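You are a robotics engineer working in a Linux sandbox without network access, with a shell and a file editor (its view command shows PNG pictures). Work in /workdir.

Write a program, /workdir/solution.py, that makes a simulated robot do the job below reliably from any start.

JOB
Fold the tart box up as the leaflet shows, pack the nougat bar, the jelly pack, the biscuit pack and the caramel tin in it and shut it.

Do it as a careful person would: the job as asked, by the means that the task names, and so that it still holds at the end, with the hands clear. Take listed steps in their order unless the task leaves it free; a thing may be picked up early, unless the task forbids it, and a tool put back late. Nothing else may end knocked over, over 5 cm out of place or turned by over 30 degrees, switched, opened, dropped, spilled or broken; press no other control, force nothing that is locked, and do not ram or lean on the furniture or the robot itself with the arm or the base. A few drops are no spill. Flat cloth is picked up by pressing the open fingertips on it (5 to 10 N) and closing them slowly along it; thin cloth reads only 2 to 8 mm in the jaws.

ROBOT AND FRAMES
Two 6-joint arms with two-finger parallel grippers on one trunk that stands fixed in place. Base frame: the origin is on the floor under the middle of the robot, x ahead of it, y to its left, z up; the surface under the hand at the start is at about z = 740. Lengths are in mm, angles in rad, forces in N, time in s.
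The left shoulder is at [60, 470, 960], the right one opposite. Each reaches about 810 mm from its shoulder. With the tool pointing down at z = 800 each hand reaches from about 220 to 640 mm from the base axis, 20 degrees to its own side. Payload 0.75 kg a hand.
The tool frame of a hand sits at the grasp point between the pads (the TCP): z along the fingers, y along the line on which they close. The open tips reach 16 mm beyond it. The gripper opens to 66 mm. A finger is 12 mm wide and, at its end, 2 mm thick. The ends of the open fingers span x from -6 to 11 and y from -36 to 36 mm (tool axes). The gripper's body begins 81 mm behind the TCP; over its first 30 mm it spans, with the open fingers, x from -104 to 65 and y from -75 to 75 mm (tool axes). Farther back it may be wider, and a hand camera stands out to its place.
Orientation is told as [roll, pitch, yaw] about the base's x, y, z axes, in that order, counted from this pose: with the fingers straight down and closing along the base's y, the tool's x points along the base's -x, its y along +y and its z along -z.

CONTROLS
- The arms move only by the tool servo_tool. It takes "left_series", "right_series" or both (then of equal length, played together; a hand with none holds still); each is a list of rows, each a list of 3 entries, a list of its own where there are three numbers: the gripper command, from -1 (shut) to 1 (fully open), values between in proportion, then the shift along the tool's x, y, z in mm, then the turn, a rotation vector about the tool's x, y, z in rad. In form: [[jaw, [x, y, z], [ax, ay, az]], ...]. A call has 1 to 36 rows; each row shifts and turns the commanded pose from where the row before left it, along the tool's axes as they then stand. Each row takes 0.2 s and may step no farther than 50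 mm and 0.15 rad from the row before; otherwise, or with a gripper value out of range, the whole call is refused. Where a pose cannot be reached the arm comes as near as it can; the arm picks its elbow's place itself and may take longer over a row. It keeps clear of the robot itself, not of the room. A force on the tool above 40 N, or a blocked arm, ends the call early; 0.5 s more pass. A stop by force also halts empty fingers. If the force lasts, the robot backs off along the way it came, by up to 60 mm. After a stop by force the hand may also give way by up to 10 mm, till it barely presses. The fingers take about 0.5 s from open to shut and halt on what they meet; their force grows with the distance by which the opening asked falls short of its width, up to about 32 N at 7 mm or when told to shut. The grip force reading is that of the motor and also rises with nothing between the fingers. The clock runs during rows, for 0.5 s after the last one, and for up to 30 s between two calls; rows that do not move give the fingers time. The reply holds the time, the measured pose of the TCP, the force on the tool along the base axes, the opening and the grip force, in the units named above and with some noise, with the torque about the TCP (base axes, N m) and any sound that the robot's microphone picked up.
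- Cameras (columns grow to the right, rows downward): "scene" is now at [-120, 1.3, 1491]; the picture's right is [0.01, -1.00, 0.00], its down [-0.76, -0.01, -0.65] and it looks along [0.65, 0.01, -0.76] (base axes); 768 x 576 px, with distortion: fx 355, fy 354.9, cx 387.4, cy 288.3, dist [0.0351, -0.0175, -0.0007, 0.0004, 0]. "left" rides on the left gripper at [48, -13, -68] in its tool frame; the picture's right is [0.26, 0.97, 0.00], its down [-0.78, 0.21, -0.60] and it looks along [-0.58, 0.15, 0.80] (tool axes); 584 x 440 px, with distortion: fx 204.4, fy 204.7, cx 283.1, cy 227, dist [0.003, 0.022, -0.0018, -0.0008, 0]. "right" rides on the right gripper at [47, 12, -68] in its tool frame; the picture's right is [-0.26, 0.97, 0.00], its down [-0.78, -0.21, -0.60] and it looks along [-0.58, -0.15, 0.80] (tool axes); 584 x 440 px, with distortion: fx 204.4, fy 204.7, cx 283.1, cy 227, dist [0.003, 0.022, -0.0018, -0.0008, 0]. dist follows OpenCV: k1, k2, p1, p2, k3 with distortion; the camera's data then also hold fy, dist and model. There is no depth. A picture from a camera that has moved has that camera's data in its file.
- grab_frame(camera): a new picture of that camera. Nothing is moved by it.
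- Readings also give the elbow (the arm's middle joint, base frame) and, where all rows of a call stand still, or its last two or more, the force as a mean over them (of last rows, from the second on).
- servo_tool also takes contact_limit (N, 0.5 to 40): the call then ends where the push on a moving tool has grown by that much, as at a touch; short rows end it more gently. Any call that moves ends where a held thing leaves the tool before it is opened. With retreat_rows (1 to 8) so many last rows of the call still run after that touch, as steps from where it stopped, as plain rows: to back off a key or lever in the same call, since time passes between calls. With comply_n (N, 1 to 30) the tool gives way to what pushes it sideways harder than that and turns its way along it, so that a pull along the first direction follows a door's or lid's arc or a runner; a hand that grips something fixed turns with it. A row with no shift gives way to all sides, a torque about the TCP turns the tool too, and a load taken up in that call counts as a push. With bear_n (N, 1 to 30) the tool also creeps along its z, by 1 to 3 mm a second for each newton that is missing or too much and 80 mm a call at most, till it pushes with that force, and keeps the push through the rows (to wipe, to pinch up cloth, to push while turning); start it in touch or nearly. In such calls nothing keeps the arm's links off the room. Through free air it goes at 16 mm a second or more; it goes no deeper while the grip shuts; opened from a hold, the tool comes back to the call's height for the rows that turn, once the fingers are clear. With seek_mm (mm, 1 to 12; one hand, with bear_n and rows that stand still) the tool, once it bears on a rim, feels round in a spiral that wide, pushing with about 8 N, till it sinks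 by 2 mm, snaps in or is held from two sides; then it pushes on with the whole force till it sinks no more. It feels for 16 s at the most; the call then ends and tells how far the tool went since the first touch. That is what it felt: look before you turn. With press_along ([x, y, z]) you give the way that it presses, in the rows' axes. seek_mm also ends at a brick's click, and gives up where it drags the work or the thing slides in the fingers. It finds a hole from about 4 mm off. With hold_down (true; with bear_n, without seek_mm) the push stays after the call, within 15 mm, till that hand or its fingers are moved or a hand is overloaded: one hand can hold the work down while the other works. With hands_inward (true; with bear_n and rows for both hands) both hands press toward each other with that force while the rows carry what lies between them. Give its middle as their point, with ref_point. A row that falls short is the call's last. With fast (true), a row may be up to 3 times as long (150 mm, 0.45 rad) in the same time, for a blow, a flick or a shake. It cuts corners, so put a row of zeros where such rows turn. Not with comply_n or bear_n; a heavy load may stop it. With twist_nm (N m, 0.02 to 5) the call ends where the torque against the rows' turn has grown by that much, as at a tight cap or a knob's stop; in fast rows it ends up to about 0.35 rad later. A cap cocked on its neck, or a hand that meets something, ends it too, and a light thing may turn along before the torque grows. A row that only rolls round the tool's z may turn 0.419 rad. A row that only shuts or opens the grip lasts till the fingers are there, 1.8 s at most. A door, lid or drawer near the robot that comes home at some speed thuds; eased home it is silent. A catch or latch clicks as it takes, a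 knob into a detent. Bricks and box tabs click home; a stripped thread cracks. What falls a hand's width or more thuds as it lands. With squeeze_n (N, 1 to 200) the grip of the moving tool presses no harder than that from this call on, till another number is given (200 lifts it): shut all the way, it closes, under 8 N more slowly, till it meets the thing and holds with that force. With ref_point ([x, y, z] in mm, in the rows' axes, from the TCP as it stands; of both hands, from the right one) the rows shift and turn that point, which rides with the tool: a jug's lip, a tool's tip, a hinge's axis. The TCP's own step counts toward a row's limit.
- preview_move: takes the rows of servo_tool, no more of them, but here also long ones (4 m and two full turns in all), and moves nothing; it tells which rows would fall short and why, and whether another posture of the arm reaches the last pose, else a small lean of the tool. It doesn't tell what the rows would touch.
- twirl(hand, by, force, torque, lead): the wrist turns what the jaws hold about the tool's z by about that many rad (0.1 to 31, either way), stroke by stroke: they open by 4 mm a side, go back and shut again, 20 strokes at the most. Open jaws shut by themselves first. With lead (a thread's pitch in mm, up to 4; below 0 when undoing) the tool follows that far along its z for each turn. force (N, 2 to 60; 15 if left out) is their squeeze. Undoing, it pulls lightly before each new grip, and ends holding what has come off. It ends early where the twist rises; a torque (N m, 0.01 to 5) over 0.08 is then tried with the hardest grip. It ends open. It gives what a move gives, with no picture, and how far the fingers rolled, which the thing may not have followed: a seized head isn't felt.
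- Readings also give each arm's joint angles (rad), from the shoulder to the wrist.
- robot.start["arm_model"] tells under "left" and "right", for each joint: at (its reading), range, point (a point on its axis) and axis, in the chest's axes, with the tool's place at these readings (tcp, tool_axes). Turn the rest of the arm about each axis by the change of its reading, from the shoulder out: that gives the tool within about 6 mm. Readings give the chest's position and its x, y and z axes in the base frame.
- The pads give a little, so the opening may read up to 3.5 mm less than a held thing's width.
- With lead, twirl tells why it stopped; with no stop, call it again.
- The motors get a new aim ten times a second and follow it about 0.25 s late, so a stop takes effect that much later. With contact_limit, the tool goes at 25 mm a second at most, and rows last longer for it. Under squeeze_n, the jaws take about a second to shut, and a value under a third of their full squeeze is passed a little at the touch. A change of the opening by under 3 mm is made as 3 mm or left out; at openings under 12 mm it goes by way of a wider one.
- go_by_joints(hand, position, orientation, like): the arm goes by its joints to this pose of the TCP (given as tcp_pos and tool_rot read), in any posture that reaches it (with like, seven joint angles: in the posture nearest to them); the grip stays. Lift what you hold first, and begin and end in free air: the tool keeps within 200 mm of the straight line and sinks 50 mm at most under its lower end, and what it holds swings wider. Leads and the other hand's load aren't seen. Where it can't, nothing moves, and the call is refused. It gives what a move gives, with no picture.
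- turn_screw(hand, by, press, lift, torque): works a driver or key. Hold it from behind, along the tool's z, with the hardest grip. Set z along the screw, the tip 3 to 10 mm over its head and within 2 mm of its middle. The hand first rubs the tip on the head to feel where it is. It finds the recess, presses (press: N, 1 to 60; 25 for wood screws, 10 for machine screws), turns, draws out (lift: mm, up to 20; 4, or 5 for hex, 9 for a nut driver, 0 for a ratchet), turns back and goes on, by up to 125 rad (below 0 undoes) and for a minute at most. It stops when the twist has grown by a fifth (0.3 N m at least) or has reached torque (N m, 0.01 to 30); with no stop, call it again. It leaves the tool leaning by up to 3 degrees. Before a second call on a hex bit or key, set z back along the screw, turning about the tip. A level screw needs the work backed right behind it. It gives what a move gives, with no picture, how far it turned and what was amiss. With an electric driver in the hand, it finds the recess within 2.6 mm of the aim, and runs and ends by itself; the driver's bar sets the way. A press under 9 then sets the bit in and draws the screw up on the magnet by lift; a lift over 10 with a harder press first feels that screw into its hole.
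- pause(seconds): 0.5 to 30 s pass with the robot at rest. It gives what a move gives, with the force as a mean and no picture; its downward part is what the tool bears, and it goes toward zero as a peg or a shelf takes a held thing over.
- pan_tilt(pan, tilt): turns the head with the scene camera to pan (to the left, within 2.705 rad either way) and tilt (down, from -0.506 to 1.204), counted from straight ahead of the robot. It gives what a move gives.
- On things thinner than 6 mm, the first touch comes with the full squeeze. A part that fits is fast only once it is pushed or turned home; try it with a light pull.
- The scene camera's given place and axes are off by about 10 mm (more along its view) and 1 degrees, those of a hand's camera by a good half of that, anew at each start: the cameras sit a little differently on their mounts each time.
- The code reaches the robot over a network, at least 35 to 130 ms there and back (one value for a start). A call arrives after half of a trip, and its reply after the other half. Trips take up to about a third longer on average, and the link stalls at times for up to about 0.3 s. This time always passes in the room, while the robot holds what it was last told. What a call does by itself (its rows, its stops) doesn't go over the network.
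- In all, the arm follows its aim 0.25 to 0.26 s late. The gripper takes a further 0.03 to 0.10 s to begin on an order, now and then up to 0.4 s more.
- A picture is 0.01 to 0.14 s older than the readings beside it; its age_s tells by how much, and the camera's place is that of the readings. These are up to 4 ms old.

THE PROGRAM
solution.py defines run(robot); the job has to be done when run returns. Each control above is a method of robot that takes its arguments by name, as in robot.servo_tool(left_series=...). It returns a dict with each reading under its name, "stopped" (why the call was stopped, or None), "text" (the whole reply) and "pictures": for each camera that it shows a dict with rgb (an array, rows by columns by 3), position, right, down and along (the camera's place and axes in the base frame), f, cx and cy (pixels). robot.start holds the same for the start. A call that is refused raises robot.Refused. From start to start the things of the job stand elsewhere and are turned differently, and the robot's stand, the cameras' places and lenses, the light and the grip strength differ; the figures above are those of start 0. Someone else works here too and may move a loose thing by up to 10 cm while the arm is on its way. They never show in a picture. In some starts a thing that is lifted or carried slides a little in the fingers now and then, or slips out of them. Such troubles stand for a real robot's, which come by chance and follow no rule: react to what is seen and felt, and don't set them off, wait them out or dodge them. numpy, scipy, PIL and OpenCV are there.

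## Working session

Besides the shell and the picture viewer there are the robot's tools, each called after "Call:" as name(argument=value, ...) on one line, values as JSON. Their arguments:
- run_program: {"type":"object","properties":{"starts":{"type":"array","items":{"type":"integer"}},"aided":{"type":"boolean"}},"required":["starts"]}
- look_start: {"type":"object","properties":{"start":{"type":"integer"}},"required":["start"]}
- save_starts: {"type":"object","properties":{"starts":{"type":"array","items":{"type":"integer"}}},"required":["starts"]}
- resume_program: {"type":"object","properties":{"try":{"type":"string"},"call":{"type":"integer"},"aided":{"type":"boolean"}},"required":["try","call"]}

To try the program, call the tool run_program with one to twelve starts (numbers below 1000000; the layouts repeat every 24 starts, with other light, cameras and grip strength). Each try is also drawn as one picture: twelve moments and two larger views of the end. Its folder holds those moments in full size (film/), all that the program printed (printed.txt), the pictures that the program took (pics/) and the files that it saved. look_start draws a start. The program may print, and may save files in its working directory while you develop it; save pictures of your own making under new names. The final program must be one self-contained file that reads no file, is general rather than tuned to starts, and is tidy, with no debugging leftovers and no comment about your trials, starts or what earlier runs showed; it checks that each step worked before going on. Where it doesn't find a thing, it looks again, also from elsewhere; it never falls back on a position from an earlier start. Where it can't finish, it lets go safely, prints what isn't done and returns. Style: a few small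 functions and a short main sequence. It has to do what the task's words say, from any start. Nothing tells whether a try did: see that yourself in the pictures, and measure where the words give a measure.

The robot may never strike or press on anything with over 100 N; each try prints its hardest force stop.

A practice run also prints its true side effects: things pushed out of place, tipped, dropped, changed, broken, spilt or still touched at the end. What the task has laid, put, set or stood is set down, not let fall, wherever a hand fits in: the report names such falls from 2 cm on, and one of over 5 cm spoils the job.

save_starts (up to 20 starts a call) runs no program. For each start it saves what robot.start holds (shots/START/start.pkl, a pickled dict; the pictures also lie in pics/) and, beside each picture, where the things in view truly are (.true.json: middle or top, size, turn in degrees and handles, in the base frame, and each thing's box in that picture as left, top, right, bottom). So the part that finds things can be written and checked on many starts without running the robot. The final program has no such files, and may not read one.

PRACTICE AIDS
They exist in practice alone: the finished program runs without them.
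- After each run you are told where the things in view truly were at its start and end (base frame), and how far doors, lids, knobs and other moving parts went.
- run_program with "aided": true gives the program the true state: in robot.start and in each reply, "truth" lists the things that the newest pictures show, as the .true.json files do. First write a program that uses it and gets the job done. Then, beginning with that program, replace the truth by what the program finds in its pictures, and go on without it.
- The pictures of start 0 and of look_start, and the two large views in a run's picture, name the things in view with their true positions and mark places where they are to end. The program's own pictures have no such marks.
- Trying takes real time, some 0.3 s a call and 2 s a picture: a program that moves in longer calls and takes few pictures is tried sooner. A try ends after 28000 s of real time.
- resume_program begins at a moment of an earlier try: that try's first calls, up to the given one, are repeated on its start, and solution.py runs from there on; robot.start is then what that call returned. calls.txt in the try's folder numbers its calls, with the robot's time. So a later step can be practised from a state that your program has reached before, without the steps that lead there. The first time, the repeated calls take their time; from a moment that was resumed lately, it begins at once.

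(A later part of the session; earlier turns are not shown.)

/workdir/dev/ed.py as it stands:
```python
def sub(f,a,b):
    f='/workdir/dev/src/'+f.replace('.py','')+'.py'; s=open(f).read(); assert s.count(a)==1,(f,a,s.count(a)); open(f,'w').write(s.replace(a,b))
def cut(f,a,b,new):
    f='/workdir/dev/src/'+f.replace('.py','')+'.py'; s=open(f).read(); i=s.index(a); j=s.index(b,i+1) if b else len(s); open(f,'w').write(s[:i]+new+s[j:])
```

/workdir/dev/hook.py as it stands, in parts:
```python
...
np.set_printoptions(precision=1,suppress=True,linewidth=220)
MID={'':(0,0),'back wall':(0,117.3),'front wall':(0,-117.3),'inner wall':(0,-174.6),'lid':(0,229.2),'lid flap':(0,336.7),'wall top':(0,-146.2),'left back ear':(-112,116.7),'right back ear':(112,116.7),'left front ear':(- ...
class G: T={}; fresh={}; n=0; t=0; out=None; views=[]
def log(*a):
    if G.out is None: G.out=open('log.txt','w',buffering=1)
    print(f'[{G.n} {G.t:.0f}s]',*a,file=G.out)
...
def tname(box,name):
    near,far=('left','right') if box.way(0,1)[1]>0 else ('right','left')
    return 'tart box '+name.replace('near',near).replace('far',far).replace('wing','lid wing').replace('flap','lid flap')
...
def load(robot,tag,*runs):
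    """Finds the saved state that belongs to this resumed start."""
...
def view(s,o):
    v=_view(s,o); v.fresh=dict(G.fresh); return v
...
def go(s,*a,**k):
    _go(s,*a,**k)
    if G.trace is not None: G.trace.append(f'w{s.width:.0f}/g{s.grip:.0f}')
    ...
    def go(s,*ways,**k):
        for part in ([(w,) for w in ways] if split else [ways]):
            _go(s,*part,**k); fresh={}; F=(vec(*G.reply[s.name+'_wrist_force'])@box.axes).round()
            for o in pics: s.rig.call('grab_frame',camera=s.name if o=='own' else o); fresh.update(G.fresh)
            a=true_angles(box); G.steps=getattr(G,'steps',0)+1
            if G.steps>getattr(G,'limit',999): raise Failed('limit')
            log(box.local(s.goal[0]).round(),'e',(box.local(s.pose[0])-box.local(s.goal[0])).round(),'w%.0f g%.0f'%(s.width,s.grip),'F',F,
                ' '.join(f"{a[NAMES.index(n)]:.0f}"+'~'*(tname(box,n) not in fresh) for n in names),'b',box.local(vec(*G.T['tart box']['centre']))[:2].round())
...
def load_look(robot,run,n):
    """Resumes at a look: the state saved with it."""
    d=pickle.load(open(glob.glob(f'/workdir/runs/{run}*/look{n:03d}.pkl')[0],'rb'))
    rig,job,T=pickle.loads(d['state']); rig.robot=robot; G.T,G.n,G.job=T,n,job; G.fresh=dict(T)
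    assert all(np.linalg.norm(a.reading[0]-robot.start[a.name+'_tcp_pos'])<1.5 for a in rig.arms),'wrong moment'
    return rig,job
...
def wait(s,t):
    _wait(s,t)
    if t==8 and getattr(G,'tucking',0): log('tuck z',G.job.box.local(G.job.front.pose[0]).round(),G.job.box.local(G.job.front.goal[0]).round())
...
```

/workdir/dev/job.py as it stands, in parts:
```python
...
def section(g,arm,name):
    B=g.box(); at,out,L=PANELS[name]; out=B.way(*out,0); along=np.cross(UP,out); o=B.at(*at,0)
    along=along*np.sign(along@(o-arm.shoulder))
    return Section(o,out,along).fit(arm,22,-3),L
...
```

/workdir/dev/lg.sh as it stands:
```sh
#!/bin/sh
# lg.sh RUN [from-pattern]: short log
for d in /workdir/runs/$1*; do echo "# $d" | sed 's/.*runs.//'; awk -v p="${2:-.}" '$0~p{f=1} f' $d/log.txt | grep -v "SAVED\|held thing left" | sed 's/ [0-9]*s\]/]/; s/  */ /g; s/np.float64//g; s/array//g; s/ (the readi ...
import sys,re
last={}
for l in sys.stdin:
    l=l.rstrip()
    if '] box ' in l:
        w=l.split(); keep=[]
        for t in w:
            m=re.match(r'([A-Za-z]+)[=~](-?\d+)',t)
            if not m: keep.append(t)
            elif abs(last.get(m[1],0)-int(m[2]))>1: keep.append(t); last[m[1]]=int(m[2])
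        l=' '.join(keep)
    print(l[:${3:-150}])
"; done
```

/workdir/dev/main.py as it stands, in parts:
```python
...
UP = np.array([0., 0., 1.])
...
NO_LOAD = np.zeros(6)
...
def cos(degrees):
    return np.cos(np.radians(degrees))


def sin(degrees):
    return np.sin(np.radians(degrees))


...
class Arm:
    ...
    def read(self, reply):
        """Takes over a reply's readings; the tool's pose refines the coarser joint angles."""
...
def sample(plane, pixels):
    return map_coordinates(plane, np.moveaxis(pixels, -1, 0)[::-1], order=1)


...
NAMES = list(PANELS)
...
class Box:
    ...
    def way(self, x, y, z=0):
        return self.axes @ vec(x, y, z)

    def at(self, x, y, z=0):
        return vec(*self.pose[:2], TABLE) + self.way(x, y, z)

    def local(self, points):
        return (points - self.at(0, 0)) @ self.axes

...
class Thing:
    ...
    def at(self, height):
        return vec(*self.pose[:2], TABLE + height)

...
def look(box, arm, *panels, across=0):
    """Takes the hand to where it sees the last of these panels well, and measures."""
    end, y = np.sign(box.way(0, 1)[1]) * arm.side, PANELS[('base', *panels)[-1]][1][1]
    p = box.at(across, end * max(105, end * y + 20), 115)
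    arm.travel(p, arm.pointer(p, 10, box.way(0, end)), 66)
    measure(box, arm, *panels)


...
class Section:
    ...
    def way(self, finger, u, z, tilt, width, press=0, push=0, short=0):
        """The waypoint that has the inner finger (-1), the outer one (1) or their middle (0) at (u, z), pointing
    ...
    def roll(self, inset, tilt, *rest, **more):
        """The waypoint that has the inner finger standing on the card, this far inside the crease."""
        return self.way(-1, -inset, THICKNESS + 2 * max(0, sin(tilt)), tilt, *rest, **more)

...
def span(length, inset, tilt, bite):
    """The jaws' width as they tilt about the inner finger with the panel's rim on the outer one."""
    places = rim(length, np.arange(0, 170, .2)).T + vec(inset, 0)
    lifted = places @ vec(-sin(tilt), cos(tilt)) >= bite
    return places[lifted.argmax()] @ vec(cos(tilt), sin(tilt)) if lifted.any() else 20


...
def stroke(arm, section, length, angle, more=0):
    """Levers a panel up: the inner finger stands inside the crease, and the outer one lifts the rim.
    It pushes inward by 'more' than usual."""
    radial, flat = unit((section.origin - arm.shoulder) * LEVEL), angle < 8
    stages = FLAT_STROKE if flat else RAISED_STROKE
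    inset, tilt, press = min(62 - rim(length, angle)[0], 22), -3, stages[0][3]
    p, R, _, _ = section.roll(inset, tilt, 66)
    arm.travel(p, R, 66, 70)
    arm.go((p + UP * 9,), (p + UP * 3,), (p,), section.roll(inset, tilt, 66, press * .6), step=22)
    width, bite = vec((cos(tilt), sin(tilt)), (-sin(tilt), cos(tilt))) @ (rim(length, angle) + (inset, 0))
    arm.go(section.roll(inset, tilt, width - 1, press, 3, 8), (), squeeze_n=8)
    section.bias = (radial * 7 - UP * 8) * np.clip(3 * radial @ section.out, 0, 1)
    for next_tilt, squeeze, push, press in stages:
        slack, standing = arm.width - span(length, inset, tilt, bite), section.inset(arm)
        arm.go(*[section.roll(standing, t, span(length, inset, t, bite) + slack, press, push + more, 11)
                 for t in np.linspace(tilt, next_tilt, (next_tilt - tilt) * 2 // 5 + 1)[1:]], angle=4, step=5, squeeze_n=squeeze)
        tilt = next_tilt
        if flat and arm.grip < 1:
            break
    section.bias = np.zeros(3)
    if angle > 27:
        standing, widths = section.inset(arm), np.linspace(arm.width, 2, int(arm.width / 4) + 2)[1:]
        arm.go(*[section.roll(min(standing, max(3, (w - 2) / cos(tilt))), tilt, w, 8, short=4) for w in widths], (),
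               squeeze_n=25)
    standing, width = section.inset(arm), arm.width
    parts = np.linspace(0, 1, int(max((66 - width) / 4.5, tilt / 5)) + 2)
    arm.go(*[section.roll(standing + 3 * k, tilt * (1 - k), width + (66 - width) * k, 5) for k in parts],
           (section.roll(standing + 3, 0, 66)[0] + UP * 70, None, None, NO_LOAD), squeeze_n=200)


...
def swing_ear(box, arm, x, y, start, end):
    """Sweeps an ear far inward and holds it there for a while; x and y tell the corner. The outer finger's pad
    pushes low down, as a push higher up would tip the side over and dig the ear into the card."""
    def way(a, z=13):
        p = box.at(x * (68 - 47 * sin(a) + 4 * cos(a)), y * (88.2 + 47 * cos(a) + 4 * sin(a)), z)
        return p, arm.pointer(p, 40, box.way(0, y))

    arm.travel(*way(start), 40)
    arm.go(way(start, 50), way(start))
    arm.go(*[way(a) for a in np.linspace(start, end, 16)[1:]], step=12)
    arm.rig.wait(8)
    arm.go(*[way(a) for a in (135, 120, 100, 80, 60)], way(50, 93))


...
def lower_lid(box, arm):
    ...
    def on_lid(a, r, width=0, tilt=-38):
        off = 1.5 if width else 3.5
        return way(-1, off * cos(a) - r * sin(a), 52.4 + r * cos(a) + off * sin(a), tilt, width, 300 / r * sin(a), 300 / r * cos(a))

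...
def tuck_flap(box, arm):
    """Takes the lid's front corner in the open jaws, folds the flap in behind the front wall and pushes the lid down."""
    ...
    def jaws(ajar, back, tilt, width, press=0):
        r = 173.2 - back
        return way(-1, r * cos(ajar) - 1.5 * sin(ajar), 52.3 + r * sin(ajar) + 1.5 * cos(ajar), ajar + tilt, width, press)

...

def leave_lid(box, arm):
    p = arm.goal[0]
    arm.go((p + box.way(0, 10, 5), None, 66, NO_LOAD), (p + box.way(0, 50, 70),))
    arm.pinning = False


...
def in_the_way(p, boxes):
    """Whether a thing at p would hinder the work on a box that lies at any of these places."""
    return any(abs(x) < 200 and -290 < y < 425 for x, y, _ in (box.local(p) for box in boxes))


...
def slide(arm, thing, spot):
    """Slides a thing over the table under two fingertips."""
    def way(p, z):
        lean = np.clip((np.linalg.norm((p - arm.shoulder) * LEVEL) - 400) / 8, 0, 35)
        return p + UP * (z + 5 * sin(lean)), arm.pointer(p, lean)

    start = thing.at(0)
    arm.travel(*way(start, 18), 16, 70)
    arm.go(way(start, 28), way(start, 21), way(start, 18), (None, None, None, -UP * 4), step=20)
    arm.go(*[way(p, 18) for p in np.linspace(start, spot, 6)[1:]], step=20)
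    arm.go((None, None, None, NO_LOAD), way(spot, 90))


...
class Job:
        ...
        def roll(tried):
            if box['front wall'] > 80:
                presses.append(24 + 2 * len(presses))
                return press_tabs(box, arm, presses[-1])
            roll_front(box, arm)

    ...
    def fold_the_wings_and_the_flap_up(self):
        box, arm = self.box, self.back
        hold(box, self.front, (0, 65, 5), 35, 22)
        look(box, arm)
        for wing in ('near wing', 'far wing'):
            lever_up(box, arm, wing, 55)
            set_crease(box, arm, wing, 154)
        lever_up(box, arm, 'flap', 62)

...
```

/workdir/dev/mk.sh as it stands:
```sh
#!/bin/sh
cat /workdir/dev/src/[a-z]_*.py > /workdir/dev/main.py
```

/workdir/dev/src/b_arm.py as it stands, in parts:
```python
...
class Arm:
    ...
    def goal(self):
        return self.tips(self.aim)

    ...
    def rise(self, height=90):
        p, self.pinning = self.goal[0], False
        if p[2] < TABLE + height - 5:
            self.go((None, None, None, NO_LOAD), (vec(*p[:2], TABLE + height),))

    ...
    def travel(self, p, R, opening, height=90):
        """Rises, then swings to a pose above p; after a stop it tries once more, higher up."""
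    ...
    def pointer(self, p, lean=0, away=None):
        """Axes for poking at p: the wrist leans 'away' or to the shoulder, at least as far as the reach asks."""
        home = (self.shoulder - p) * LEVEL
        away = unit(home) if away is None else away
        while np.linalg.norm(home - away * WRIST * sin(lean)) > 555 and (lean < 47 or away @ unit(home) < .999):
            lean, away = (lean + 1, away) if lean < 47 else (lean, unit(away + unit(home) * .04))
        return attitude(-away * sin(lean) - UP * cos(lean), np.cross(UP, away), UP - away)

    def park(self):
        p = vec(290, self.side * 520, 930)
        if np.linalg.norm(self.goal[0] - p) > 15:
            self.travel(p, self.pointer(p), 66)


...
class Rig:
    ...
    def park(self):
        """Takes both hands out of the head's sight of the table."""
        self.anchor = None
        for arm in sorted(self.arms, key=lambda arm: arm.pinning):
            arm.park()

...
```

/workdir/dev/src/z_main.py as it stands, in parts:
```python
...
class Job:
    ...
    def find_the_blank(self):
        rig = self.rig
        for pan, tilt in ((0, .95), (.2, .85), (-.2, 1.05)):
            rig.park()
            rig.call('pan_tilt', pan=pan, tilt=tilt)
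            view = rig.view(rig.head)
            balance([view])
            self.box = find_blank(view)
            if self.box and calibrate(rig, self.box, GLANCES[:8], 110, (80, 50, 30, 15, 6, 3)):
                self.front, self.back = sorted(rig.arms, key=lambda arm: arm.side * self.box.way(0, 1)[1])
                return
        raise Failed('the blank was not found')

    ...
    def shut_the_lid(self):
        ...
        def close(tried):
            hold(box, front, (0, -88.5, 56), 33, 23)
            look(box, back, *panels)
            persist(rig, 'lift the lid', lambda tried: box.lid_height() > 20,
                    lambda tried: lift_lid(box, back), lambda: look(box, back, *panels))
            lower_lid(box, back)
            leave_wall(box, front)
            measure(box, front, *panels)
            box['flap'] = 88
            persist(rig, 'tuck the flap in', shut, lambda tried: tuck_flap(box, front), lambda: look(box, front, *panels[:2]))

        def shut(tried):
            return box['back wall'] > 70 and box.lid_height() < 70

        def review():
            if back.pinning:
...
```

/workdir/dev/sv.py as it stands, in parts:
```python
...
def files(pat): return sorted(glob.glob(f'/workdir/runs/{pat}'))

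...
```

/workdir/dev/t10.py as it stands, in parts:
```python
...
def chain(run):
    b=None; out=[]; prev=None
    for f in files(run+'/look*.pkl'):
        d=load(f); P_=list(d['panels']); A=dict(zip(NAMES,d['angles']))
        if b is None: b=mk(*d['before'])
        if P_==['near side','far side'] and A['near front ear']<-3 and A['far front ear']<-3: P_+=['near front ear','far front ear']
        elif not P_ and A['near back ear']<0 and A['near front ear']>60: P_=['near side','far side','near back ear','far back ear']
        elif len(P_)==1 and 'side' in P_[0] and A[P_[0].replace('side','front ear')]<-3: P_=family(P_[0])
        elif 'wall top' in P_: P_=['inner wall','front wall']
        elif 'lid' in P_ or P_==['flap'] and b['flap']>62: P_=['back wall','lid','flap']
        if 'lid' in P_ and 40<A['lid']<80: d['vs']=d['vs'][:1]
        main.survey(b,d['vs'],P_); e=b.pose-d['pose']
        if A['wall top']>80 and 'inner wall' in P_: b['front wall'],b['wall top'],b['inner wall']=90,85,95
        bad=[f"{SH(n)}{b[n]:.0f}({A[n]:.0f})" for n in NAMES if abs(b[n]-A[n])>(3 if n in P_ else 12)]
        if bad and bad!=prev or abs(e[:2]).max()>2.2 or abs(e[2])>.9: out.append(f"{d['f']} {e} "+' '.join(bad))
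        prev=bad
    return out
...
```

View /workdir/runs/129_start8/film.png

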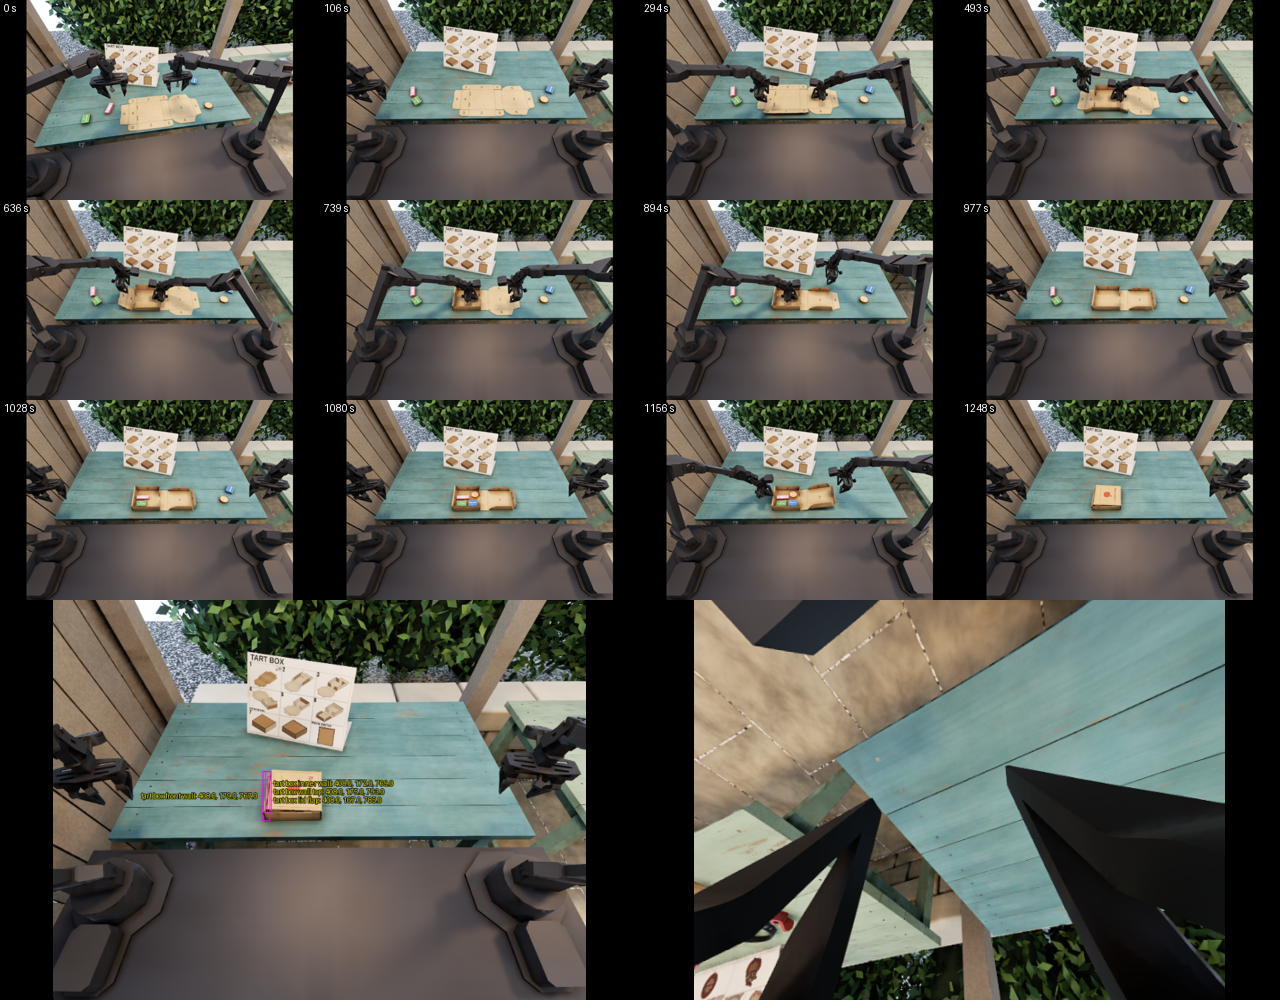

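```bash
cd /workdir/dev; cat > t15.py <<'EOF'
from sv import *
for run in sys.argv[1:]:
    for r in files(run):
        fs=sorted(glob.glob(r+'/look*.pkl')); out=[]
        for f in fs[-5:]:
            d=pickle.load(open(f,'rb')); out.append(' '.join('%.1f'%d['angles'][NAMES.index(n)]+('' if d['fresh'][NAMES.index(n)] else '~') for n in ('near wing','far wing','flap','back wall','lid')))
        print(r[-12:],' | '.join(out[i] for i in (0,2,3,4)))
EOF
python3 t15.py '129*' 117_start10; cd ..; sh dev/lg.sh 129_start8 "== fold_the_wings" 100 | grep "see\|press" | head -16; tail -3 runs/129_start8/calls.txt
cat > solution.py <<'EOF'
import sys; sys.path.insert(0,'/workdir/dev')
from hook import *
def lid(job,tag):
    job.rig.view(job.rig.head); t=G.fresh.get('tart box lid flap'); log(tag,t and t['centre'][2],[(n,G.fresh[tname(job.box,n)]['now']) for n in ('back wall','lid','flap') if tname(job.box,n) in G.fresh])
def run(robot):
    rig,job=load_look(robot,'129_start8',602); box,arm=job.box,job.front
    for k in range(3): lid(job,'wait'); rig.wait(30)
    for dwell in (30,60):
        p=box.at(0,-60,56); arm.travel(p,arm.pointer(p,20,box.way(0,-1)),30); arm.go((p+UP*20,),(p,),(None,None,None,-UP*8),step=10)
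        lid(job,'pressed')
        for _ in range(dwell//30): rig.wait(30)
        arm.rise(120); lid(job,'released')
        for k in range(2): rig.wait(20); lid(job,'wait')
EOF
python3 -c "import solution"
```

```text
/129_start11 89.8 93.0 75.8 -0.3~ -0.0 | 89.8 93.0 74.5 90.5 62.7 | 89.7 92.5 87.1 87.5 92.6 | 89.7 92.5 87.1 87.5~ 92.6
/129_start12 90.0 92.2 78.4 -0.2~ 0.0 | 90.0 92.2 78.1 90.5 65.0 | 89.9 92.2 87.6 87.5 92.0 | 89.9 92.2 87.6 87.5 92.0
/129_start13 90.9 97.2 77.0 -0.2~ -0.0 | 90.9 97.2 77.2 90.5 62.3 | 90.9~ 97.1 88.5 90.2 91.8 | 90.9 97.1 89.8 87.3~ 89.0
s/129_start8 91.4 92.1 78.5 -0.0~ -0.0 | 91.4 92.1 78.5 90.5 62.0 | 91.4~ 92.0 88.4 89.3 91.7 | 91.4 92.0 90.1 87.2~ 88.4
s/129_start9 91.7~ 94.0~ 70.5~ 0.0 -0.0 | 91.6 94.0 71.1 90.5 61.9 | 91.5 93.6 86.1 87.6 93.6 | 91.5 93.6 86.1 87.6~ 93.6
/117_start10 92.6 93.6 76.8 -0.0~ 0.0 | 92.6 93.6 77.4 87.4 67.2 | 92.6~ 93.6 88.0 87.9 91.7 | 92.6 93.6 90.2 87.2~ 88.3
[346] see 415 77 270
[351] see 415 77 269
[360] see 415 77 270 nW-3(0)
[370] see 415 77 270 nW26(22)
[380] see 415 78 270 nW45
[391] see 415 78 270 nW73
[399] press near wing 154 6 8/-60,19 9/-60,19
[402] see 415 79 270 nW92
[412] see 417 77 269 fW19(13)
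[422] see 418 77 266 fW40(36)
[433] see 419 79 268 fW75
[439] press far wing 154 4 0/66,32 4/58,20
[442] see 418 80 268 fW93
[452] see 418 79 268 f25(22)
[462] see 419 80 268 f57
[477] see 416 83 269 f79
601 1239.5 s grab_frame
602 1239.6 s grab_frame
603 1247.6 s servo_tool
```

Call:
resume_program(try="129_start8", call=602, aided=true)

```text
start 8: the program ran to its end; ended at 1516 s after 27 calls; force stops 0; side effects: none; picture: runs/130_start8/film.png
truly, at the start (base frame, mm): tart box middle [411.0, -15.0, 741.0], turned 179.0 degrees; nougat bar middle [474.0, 265.0, 749.0], turned 162.0 degrees; tart box inside top [411.0, -17.0, 743.0], turned 179.0 degrees; jelly pack middle [404.0, 405.0, 749.0], turned -178.0 degrees; biscuit pack middle [661.0, -417.0, 749.0], turned 159.0 degrees; caramel tin middle [392.0, -438.0, 749.0], turned 29.0 degrees; tart box back wall middle [410.0, -132.0, 741.0], turned to -0.0 degrees (shut 90.0, open 0.0); tart box lid middle [408.0, -244.0, 741.0], turned to 0.0 degrees (shut 90.0, open 0.0); tart box right back ear middle [298.0, -131.0, 741.0], turned to 0.0 degrees (shut 90.0, open 0.0); tart box right lid wing middle [306.0, -247.0, 741.0], turned to 0.0 degrees (shut 90.0, open 0.0); tart box left lid wing middle [510.0, -249.0, 741.0], turned to 0.0 degrees (shut 90.0, open 0.0); tart box left back ear middle [522.0, -133.0, 741.0], turned to 0.0 degrees (shut 90.0, open 0.0); tart box lid flap middle [407.0, -352.0, 741.0], turned to 0.0 degrees (shut 90.0, open 0.0); tart box right side middle [299.0, -14.0, 741.0], turned to 0.0 degrees (shut 90.0, open 0.0); tart box right front ear middle [300.0, 104.0, 741.0], turned to -0.0 degrees (shut 90.0, open 0.0); tart box wall top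 middle [413.0, 131.0, 741.0], turned to -0.0 degrees (shut 90.0, open 0.0)
truly, at the end (base frame, mm): tart box wall top middle [407.0, 175.0, 793.0], turned to 79.5 degrees (shut 90.0, open 0.0); tart box lid middle [407.0, 80.0, 790.0], turned to 94.2 degrees (shut 90.0, open 0.0); tart box inner wall middle [407.0, 172.0, 769.0], turned to 99.5 degrees (shut 90.0, open 0.0); tart box lid flap middle [407.0, 167.0, 766.0], turned to 85.6 degrees (shut 90.0, open 0.0); tart box front wall middle [407.0, 179.0, 767.0], turned to 89.5 degrees (shut 90.0, open 0.0); tart box left side middle [494.0, 87.0, 767.0], turned to 89.6 degrees (shut 90.0, open 0.0); tart box right lid wing middle [326.0, 83.0, 770.0], turned to 91.4 degrees (shut 90.0, open 0.0); tart box right side middle [321.0, 87.0, 767.0], turned to 89.6 degrees (shut 90.0, open 0.0); tart box back wall middle [407.0, -6.0, 767.0], turned to 87.7 degrees (shut 90.0, open 0.0); leaflet middle [796.0, 81.0, 873.0], turned -106.0 degrees
truly, parts that move: tart box back wall turns from 90 (shut) to 0 (open) degrees: -0 at the start, -0.1 to 90.5 on the way, 87.7 at the end; tart box lid turns from 90 (shut) to 0 (open) degrees: 0 at the start, -1.1 to 94.3 on the way, 94.2 at the end; tart box right back ear turns from 90 (shut) to 0 (open) degrees: 0 at the start, -45.4 to 151 on the way, 89.4 at the end; tart box right lid wing turns from 90 (shut) to 0 (open) degrees: 0 at the start, 0 to 153.6 on the way, 91.4 at the end; tart box left lid wing turns from 90 (shut) to 0 (open) degrees: 0 at the start, 0 to 155.6 on the way, 91.9 at the end; tart box left back ear turns from 90 (shut) to 0 (open) degrees: 0 at the start, -76.2 to 159.6 on the way, 89.4 at the end; tart box lid flap turns from 90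 (shut) to 0 (open) degrees: 0 at the start, 0 to 145.5 on the way, 85.6 at the end; tart box right side turns from 90 (shut) to 0 (open) degrees: 0 at the start, 0 to 151 on the way, 89.6 at the end
```

```bash
cd /workdir; cut -c1-130 runs/130*/log.txt
```

```text
[603 0s] wait 785.0 [('lid', 88.4), ('flap', 90.1)]
[605 1270s] wait 785.0 [('lid', 88.4), ('flap', 90.1)]
[607 1301s] wait 785.0 [('lid', 88.4), ('flap', 90.1)]
[611 1334s] pressed 765.0 [('lid', 93.7), ('flap', 86.2)]
[614 1367s] released 768.0 [('lid', 93.6), ('flap', 86.2)]
[616 1388s] wait 768.0 [('lid', 93.6), ('flap', 86.2)]
[618 1408s] wait 768.0 [('lid', 93.6), ('flap', 86.2)]
[621 1411s] pressed 765.0 [('lid', 94.3), ('flap', 85.6)]
[625 1474s] released 766.0 [('lid', 94.2), ('flap', 85.6)]
[627 1495s] wait 766.0 [('lid', 94.2), ('flap', 85.6)]
[629 1516s] wait 766.0 [('lid', 94.2), ('flap', 85.6)]
```

```bash
cd /workdir/dev; cat > e23.py <<'EOF'
from ed import *
sub('g_moves',"    arm.rig.wait(8)\n    arm.go(jaws(1, 35, -15, 66), (arm.goal[0]","    arm.rig.wait(8)\n    arm.go(jaws(1, 35, -15, 66), (arm.goal[0]")
sub('g_moves',"def leave_lid(box, arm):",'''def press_lid(box, arm):
    """Keeps the lid down for a while, so that its creases settle and it stays flush."""
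    p = box.at(0, -60, 56)
    arm.travel(p, arm.pointer(p, 20, box.way(0, -1)), 30)
    arm.go((p + UP * 20,), (p,), (None, None, None, -UP * 6), step=10)
    arm.rig.wait(30)
    arm.rise(120)


def leave_lid(box, arm):''')
sub('z_main',"lambda: look(box, front, *panels[:2]))\n\n        def shut","lambda: look(box, front, *panels[:2]))\n            leave_lid(box, back)\n            back.park()\n            press_lid(box, front)\n\n        def shut")
sub('z_main',"            rig.park()\n            rig.wait(10)\n            look(box, front","            rig.park()\n            look(box, front")
EOF
python3 e23.py; sh mk.sh; sed -n '/def shut_the_lid/,/^STEPS/p' src/z_main.py; cd ..; sh dev/lg.sh 129_start13 . 150 | sed -n 2,16p; sed -n 38,43p runs/129_start13/calls.txt; sh dev/lg.sh 129_start13 "== fold_the_sides" 100 | sed -n 2,18p | grep -v " e "
```

```text
    def shut_the_lid(self):
        rig, box, front, back, panels = self.rig, self.box, self.front, self.back, ('back wall', 'lid', 'flap')

        def close(tried):
            hold(box, front, (0, -88.5, 56), 33, 23)
            look(box, back, *panels)
            persist(rig, 'lift the lid', lambda tried: box.lid_height() > 20,
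                    lambda tried: lift_lid(box, back), lambda: look(box, back, *panels))
            lower_lid(box, back)
            leave_wall(box, front)
            measure(box, front, *panels)
            box['flap'] = 88
            persist(rig, 'tuck the flap in', shut, lambda tried: tuck_flap(box, front), lambda: look(box, front, *panels[:2]))
            leave_lid(box, back)
            back.park()
            press_lid(box, front)

        def shut(tried):
            return box['back wall'] > 70 and box.lid_height() < 70

        def review():
            if back.pinning:
                leave_lid(box, back)
            rig.park()
            look(box, front, *panels[:2])
            rig.park()

        persist(rig, 'shut the lid', shut, close, review, 2)


STEPS = (Job.find_the_blank, Job.lay_out_the_work, Job.fold_the_sides_up, Job.fold_the_ears_in, Job.roll_the_front_wall,
[0] == find_the_blank
[34] fit True 2120 0.25 off [-2.5 -3.5 -0.1] [-1. 0. -0. 4. 1. 1. 5. 1. -9.] [ 1. 0. 0. -4. 0. -5. -2. -1. 2.]
[34] == lay_out_the_work
[39] slide nougat bar [272.5 445.5 64. ] [370. 520.]
[41] !! ['stopped in row 6 (left hand): the force on the tool passed its limit at 40 N
[42] PRINT While trying to make room: stopped in row 6 (left hand): the force on the tool passed its limit at 40 N
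[48] e left [-2. -1. -2.]
[53] slide nougat bar [271. 445.5 64. ] [370. 520.]
[54] e left [-1. -1. -0.]
[58] e left [ 0. 1. -3.]
[63] slide biscuit pack [ 440.5 -429. 92. ] [ 430. -450.]
[73] slide caramel tin [ 296.5 -281. 0. ] [ 370. -520.]
[83] blank [421.2 16.7 293.9]
[91] blank [411.8 78.3 283.2]
[99] blank [419.3 82. 274. ]
38 73.4 s grab_frame
39 73.5 s grab_frame
40 75.1 s servo_tool
41 77.1 s servo_tool
42 77.8 s servo_tool
43 78.8 s servo_tool
[145] == fold_the_sides_up
[148] see 420 83 271
[150] pin -25.0 [-1. 2. 30.] [ 3. -3. 1.]
[153] see 422 87 272
[159] stroke 0 p0 w56/g8 w54/g7
[163] see 421 86 272 ns23(~19)
[169] stroke 23 p0 w53/g7 w46/g4
[173] see 422 86 272 ns39(~37)
[178] !! ['stopped in row 10 (left hand): the force on the tool passed its limit at 40 N
[179] stroke 39 p0 w62/g8
[179] PRINT While trying to raise the near side: stopped in row 10 (left hand): the force on the too
[187] see 425 86 271 ns27(~24)
[194] stroke 27 p0 w51/g7 w42/g4 w2/g28
[198] see 425 86 271 ns71
```

```bash
cd /workdir/dev; cat > e24.py <<'EOF'
from ed import *
cut('h_pack',"    arm.go(way(start, 28), way(start, 21)","    arm.go((None, None, None, NO_LOAD), way(spot, 90))",'''    arm.go(way(start, 30), step=20)
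    untouched = arm.force[2]
    for height in (24, 21, 18):
        arm.go(way(start, height))
        if arm.force[2] > untouched + 8:
            break
    arm.go((None, None, None, -UP * 4), *map(way, np.linspace(start, spot, 6), np.linspace(height, 18, 6)), step=20)
''')
EOF
python3 e24.py; sh mk.sh; cat src/e_cal.py src/f_things.py; awk 'length>125{print FILENAME": "FNR": "length}' main.py; python3 -m pyflakes main.py 2>&1 | head; python3 - <<'EOF'
import ast,re
s=open('/workdir/dev/main.py').read(); t=ast.parse(s)
for n in ast.walk(t):
    if isinstance(n,(ast.FunctionDef,ast.ClassDef)) and len(re.findall(r'\b'+n.name+r'\b',s))<2: print('unused',n.name)
for n in t.body:
    if isinstance(n,ast.Assign):
        for m in ast.walk(n.targets[0]):
            if isinstance(m,ast.Name) and len(re.findall(r'\b'+m.id+r'\b',s))<2: print('unused',m.id)
for m in ('contextlib','copy','itertools','re','cv2'): print(m,len(re.findall(r'\b'+m+r'\.',s)),end=' ')
EOF
```

```text
# ---------------------------------------------------------------- calibration

# Edges of a finger as the hand's camera sees them: two points each, y counted from the pad, and the way outward.
FINGER = (((9.2, 2.9, 12.8), (12.7, 10.8, -4.8), (0, 1, 0)), ((6.8, 0, 15), (1, 0, 15), (0, 0, 1)),
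          ((-1.3, 0, 12.8), (-4, 0, -4.8), (-1, 0, 0)))
# Where a hand looks on the blank (X, Y from its own end), from how far, its yaw, and its lean forward and inward.
GLANCES = ((0, 170, 170, -45, 0, 0), (-100, 40, 130, 0, 0, 30), (100, 50, 110, -90, 30, 0), (-90, 60, 70, -90, -15, 10),
           (90, 30, 70, 20, 25, 0), (100, 200, 80, -60, 25, 30), (-100, 190, 60, -120, 0, 25), (0, 10, 60, 0, 0, -20),
           (90, 330, 110, -30, 35, 25), (-100, 330, 80, -90, 0, 38), (-60, 10, 55, -20, 0, 35), (110, 70, 55, -90, 40, 10))


def finger_term(arm, views, reach):
    """The open fingers' outline in a hand's pictures, which ties the camera to the fingertips."""
    view = views[0].copy_with(np.percentile([view.rgb for view in views], 80, axis=0))
    edges = [(np.linspace(a, b, 8) + (0, arm.width / 2, 0), unit(vec(*b) - a), vec(*out)) for a, b, out in FINGER]
    points, tangents, outward = (np.vstack([np.broadcast_to(edge[k], (8, 3)) * (1, s, 1) for edge in edges for s in (-1, 1)])
                                 for k in range(3))
    view.position, view.axes = arm.camera()
    pixels, normals = normals_of(view, points, tangents, outward)
    found, targets = view.edges(pixels, normals, reach, dark_to_bright)

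    def misses():
        view.position, view.axes = arm.camera()
        return 3 * ((view.project(points) - targets) * normals).sum(1)[found]
    return (arm.errors,), misses


def glance_round(rig, box, arm, glances, height):
    """Pictures of the flat blank from a hand in various postures."""
    views, end = [], np.sign(box.way(0, 1)[1]) * arm.side
    for x, y, distance, yaw, forward, inward in glances:
        along = unit(vec(np.tan(np.radians(forward)), -arm.side * np.tan(np.radians(inward)), -1))
        housing = vec(cos(yaw), arm.side * sin(yaw), 0)
        p = box.at(x, 78 + end * (280 - y)) - along * distance
        p[0] = np.clip(p[0], 300 + 2 * max(forward, 0), 500)
        p[2], R = max(p[2], TABLE + height), attitude(along, np.cross(along, housing), housing)
        try:
            if arm.posture(p, R)[4] > .45 and np.linalg.norm(p - along * WRIST - arm.shoulder) < 575:
                arm.travel(p, R, 66, height)
                views.append(rig.view(arm))
        except Failed:
            continue
    return views


def calibrate(rig, box, glances, height, reaches):
    """Fits the errors of the joint readings and of all cameras, and the blank's pose, to pictures of the blank.
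    Tells whether they agree with each other; if not, the errors stay as they were."""
    views, scene = {}, rig.view(rig.head)
    for arm in rig.arms:
        views[arm] = glance_round(rig, box, arm, glances, height)
        arm.park()
        if len(views[arm]) < 4:
            raise Failed(f'the {arm.name} hand could not look at the blank')
        balance(views[arm])
    before, scenes = [(owner, owner.errors.copy()) for owner in (*rig.arms, rig.head)], (scene, rig.view(rig.head))
    unknowns = [(arm.errors, 0, np.repeat([.02, .05, 4, .008], 3)) for arm in rig.arms]
    unknowns += [(rig.head.errors, 0, np.repeat([10, .015], 3)), (box.pose, box.pose.copy(), vec(30, 30, 4))]
    for reach in reaches:
        terms = [box.outline_term(view, reach) for arm in rig.arms for view in views[arm]]
        terms += [finger_term(arm, views[arm], min(reach, 25)) for arm in rig.arms]
        misses = adjust(terms + [box.outline_term(scenes[1], max(2, reach / 6))], unknowns, max(.7, reach / 5))
    covers = [Evidence(view.placed()).cover(box) for view in scenes]
    if len(misses) > 300 and np.median(abs(misses)) < 1 and covers[0] > .93 * covers[1]:
        return True
    for owner, errors in before:
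        owner.errors[:] = errors
    return False


# ---------------------------------------------------------------- the things to pack

class Thing:
    """A thing to pack: its footprint, how its colour is told (0 to 1), and its place in the box."""

    def __init__(self, name, length, width, tint, slot):
        self.name, self.length, self.width, self.tint, self.slot = name, length, width, tint, slot
        self.packed = False
        self.pose = None                         # x, y and the direction of its length
        corners = [(cos(a) * width / 2, sin(a) * width / 2) for a in range(0, 360, 20)]
        self.corners = vec(*corners if length == width else both_halves((width / 2, -length / 2), (width / 2, length / 2)))

    def at(self, height):
        return vec(*self.pose[:2], TABLE + height)

    def find(self, view, middle=(510, 0), extent=(290, 640)):
        """Looks for it within an extent around a middle, then more closely where it seems to be; tells if it is there."""
        for cell, step in ((4, 15), (1.5, 4)):
            grid = ground(*np.transpose([np.subtract(middle, extent) - 70, np.add(middle, extent) + 70]), cell, 9)
            colours, sight = view.colours(view.project(grid)), vec(*middle, TABLE) - view.position
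            tint = np.clip(self.tint(colours), 0, 1)
            usual = np.minimum(cv2.medianBlur(np.uint8(tint * 255), int(60 / cell) * 2 + 1) / 255, .65)
            seen = np.maximum(tint - usual, 0) / (1 - usual)
            headings = range(0, 1 if self.length == self.width else 180, step)
            score, pose = match_shape(grid, seen, [self.corners], headings, 12, 4, sight[:2] / sight[2] * 9)
            middle, extent = pose[:2], (10, 10)
        if score > .2:
            self.pose = pose
        return score > .2


def tinted(rule, dim=40):
    """Applies a rule to the shares of red, green and blue, which fade where the picture is dim."""
    return lambda colours: rule(*colours / (colours.sum(0) + dim))


def things_to_pack():
    green = tinted(lambda r, g, b: (g - np.maximum(r, b) - .015) / .05)
    pink = tinted(lambda r, g, b: np.minimum(r - g - .015, b - g + .025) / .04)
    blue = tinted(lambda r, g, b: (b - np.maximum(r, g) - .02) / .05)
    orange = tinted(lambda r, g, b: np.minimum(r - b, np.minimum(3 * (g - b), 6 * (r - g))) / .19, 400)
    return [Thing('jelly pack', 65, 45, green, (-41, 39)), Thing('nougat bar', 85, 28, pink, (15, 32)),
            Thing('biscuit pack', 62, 48, blue, (-40, -39)), Thing('caramel tin', 51, 51, orange, (37, -46))]


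main.py: 381: 126
main.py: 980: 129
main.py: 1092: 133
main.py: 1135: 132
main.py: 1203: 136
main.py: 1241: 130
main.py: 1482: 126
python3.13: No module named pyflakes
unused __getitem__
unused __setitem__
contextlib 3 copy 2 itertools 2 re 1 cv2 20 
```

```bash
cd /workdir/dev; for n in 381 980 1092 1135 1203 1241 1482; do sed -n ${n}p main.py; done
```

```text
        red, green, blue = (gain * (plane if pixels is None else sample(plane, pixels)) for plane, gain in zip(planes, gains))
                 for t in np.linspace(tilt, next_tilt, (next_tilt - tilt) * 2 // 5 + 1)[1:]], angle=4, step=5, squeeze_n=squeeze)
            follow(0, (-13, 22, 4, 29), (-13, 10, 4, 29, 8), (-13, 10, 4, 29), (-10, 10, 4, 0, 0, -4), (-9, 11, 4, 0, 0, -4), step=5)
        return way(-1, off * cos(a) - r * sin(a), 52.4 + r * cos(a) + off * sin(a), tilt, width, 300 / r * sin(a), 300 / r * cos(a))
    rig.play({arm: arm.line(ways(arm, [box.pose], 15) + ways(arm, [box.pose], 5) + [(None, None, None, -UP * 8)], 12) for arm in spots})
                + 100 * sum(abs(x) < 165 and -230 < y < 385 for x, y, _ in boxes[0].local(path)) + 1000 * in_the_way(spot, boxes))
            persist(rig, 'tuck the flap in', shut, lambda tried: tuck_flap(box, front), lambda: look(box, front, *panels[:2]))
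```

```bash
cd /workdir/dev; cat > e25.py <<'EOF'
from ed import *
sub('c_see',"red, green, blue = (gain * (plane if pixels is None else sample(plane, pixels)) for plane, gain in zip(planes, gains))",
 "red, green, blue = (gain * (plane if pixels is None else sample(plane, pixels))\n                            for plane, gain in zip(planes, gains))")
sub('g_moves',"""        arm.go(*[section.roll(standing, t, span(length, inset, t, bite) + slack, press, push + more, 11)
                 for t in np.linspace(tilt, next_tilt, (next_tilt - tilt) * 2 // 5 + 1)[1:]], angle=4, step=5, squeeze_n=squeeze)""",
"""        tilts = np.linspace(tilt, next_tilt, (next_tilt - tilt) * 2 // 5 + 1)[1:]
        arm.go(*[section.roll(standing, t, span(length, inset, t, bite) + slack, press, push + more, 11) for t in tilts],
               angle=4, step=5, squeeze_n=squeeze)""")
sub('g_moves',"(-13, 10, 4, 29), (-10, 10, 4, 0, 0, -4), (-9","(-13, 10, 4, 29),\n                   (-10, 10, 4, 0, 0, -4), (-9")
sub('g_moves',"""        off = 1.5 if width else 3.5
        return way(-1, off * cos(a) - r * sin(a), 52.4 + r * cos(a) + off * sin(a), tilt, width, 300 / r * sin(a), 300 / r * cos(a))""",
"""        off, force = 1.5 if width else 3.5, 300 / r
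        return way(-1, off * cos(a) - r * sin(a), 52.4 + r * cos(a) + off * sin(a), tilt, width,
                   force * sin(a), force * cos(a))""")
sub('h_pack',"+ [(None, None, None, -UP * 8)], 12) for arm in spots})","+ [(None, None, None, -UP * 8)], 12)\n              for arm in spots})")
sub('h_pack',"boxes[0].local(path)) + 1000 * in_the_way(spot, boxes))","boxes[0].local(path))\n                + 1000 * in_the_way(spot, boxes))")
sub('z_main',"lambda tried: tuck_flap(box, front), lambda: look(box, front, *panels[:2]))","lambda tried: tuck_flap(box, front),\n                    lambda: look(box, front, *panels[:2]))")
EOF
python3 e25.py; sh mk.sh; cd ..; cp dev/main.py solution.py; mkdir -p dev/versions; cp dev/main.py dev/versions/v1.py; python3 -c "import solution; print(solution.run)"; grep -n "open(\|pickle\|truth\|import " solution.py; free -m | head -2
```

```text
<function run at 0x7f754298cfe0>
6:import contextlib
7:import copy
8:import itertools
9:import re
11:import cv2
12:import numpy as np
13:from scipy.ndimage import map_coordinates
14:from scipy.spatial.transform import Rotation
               total        used        free      shared  buff/cache   available
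Mem:            3984         390        3522          13         311        3594
```

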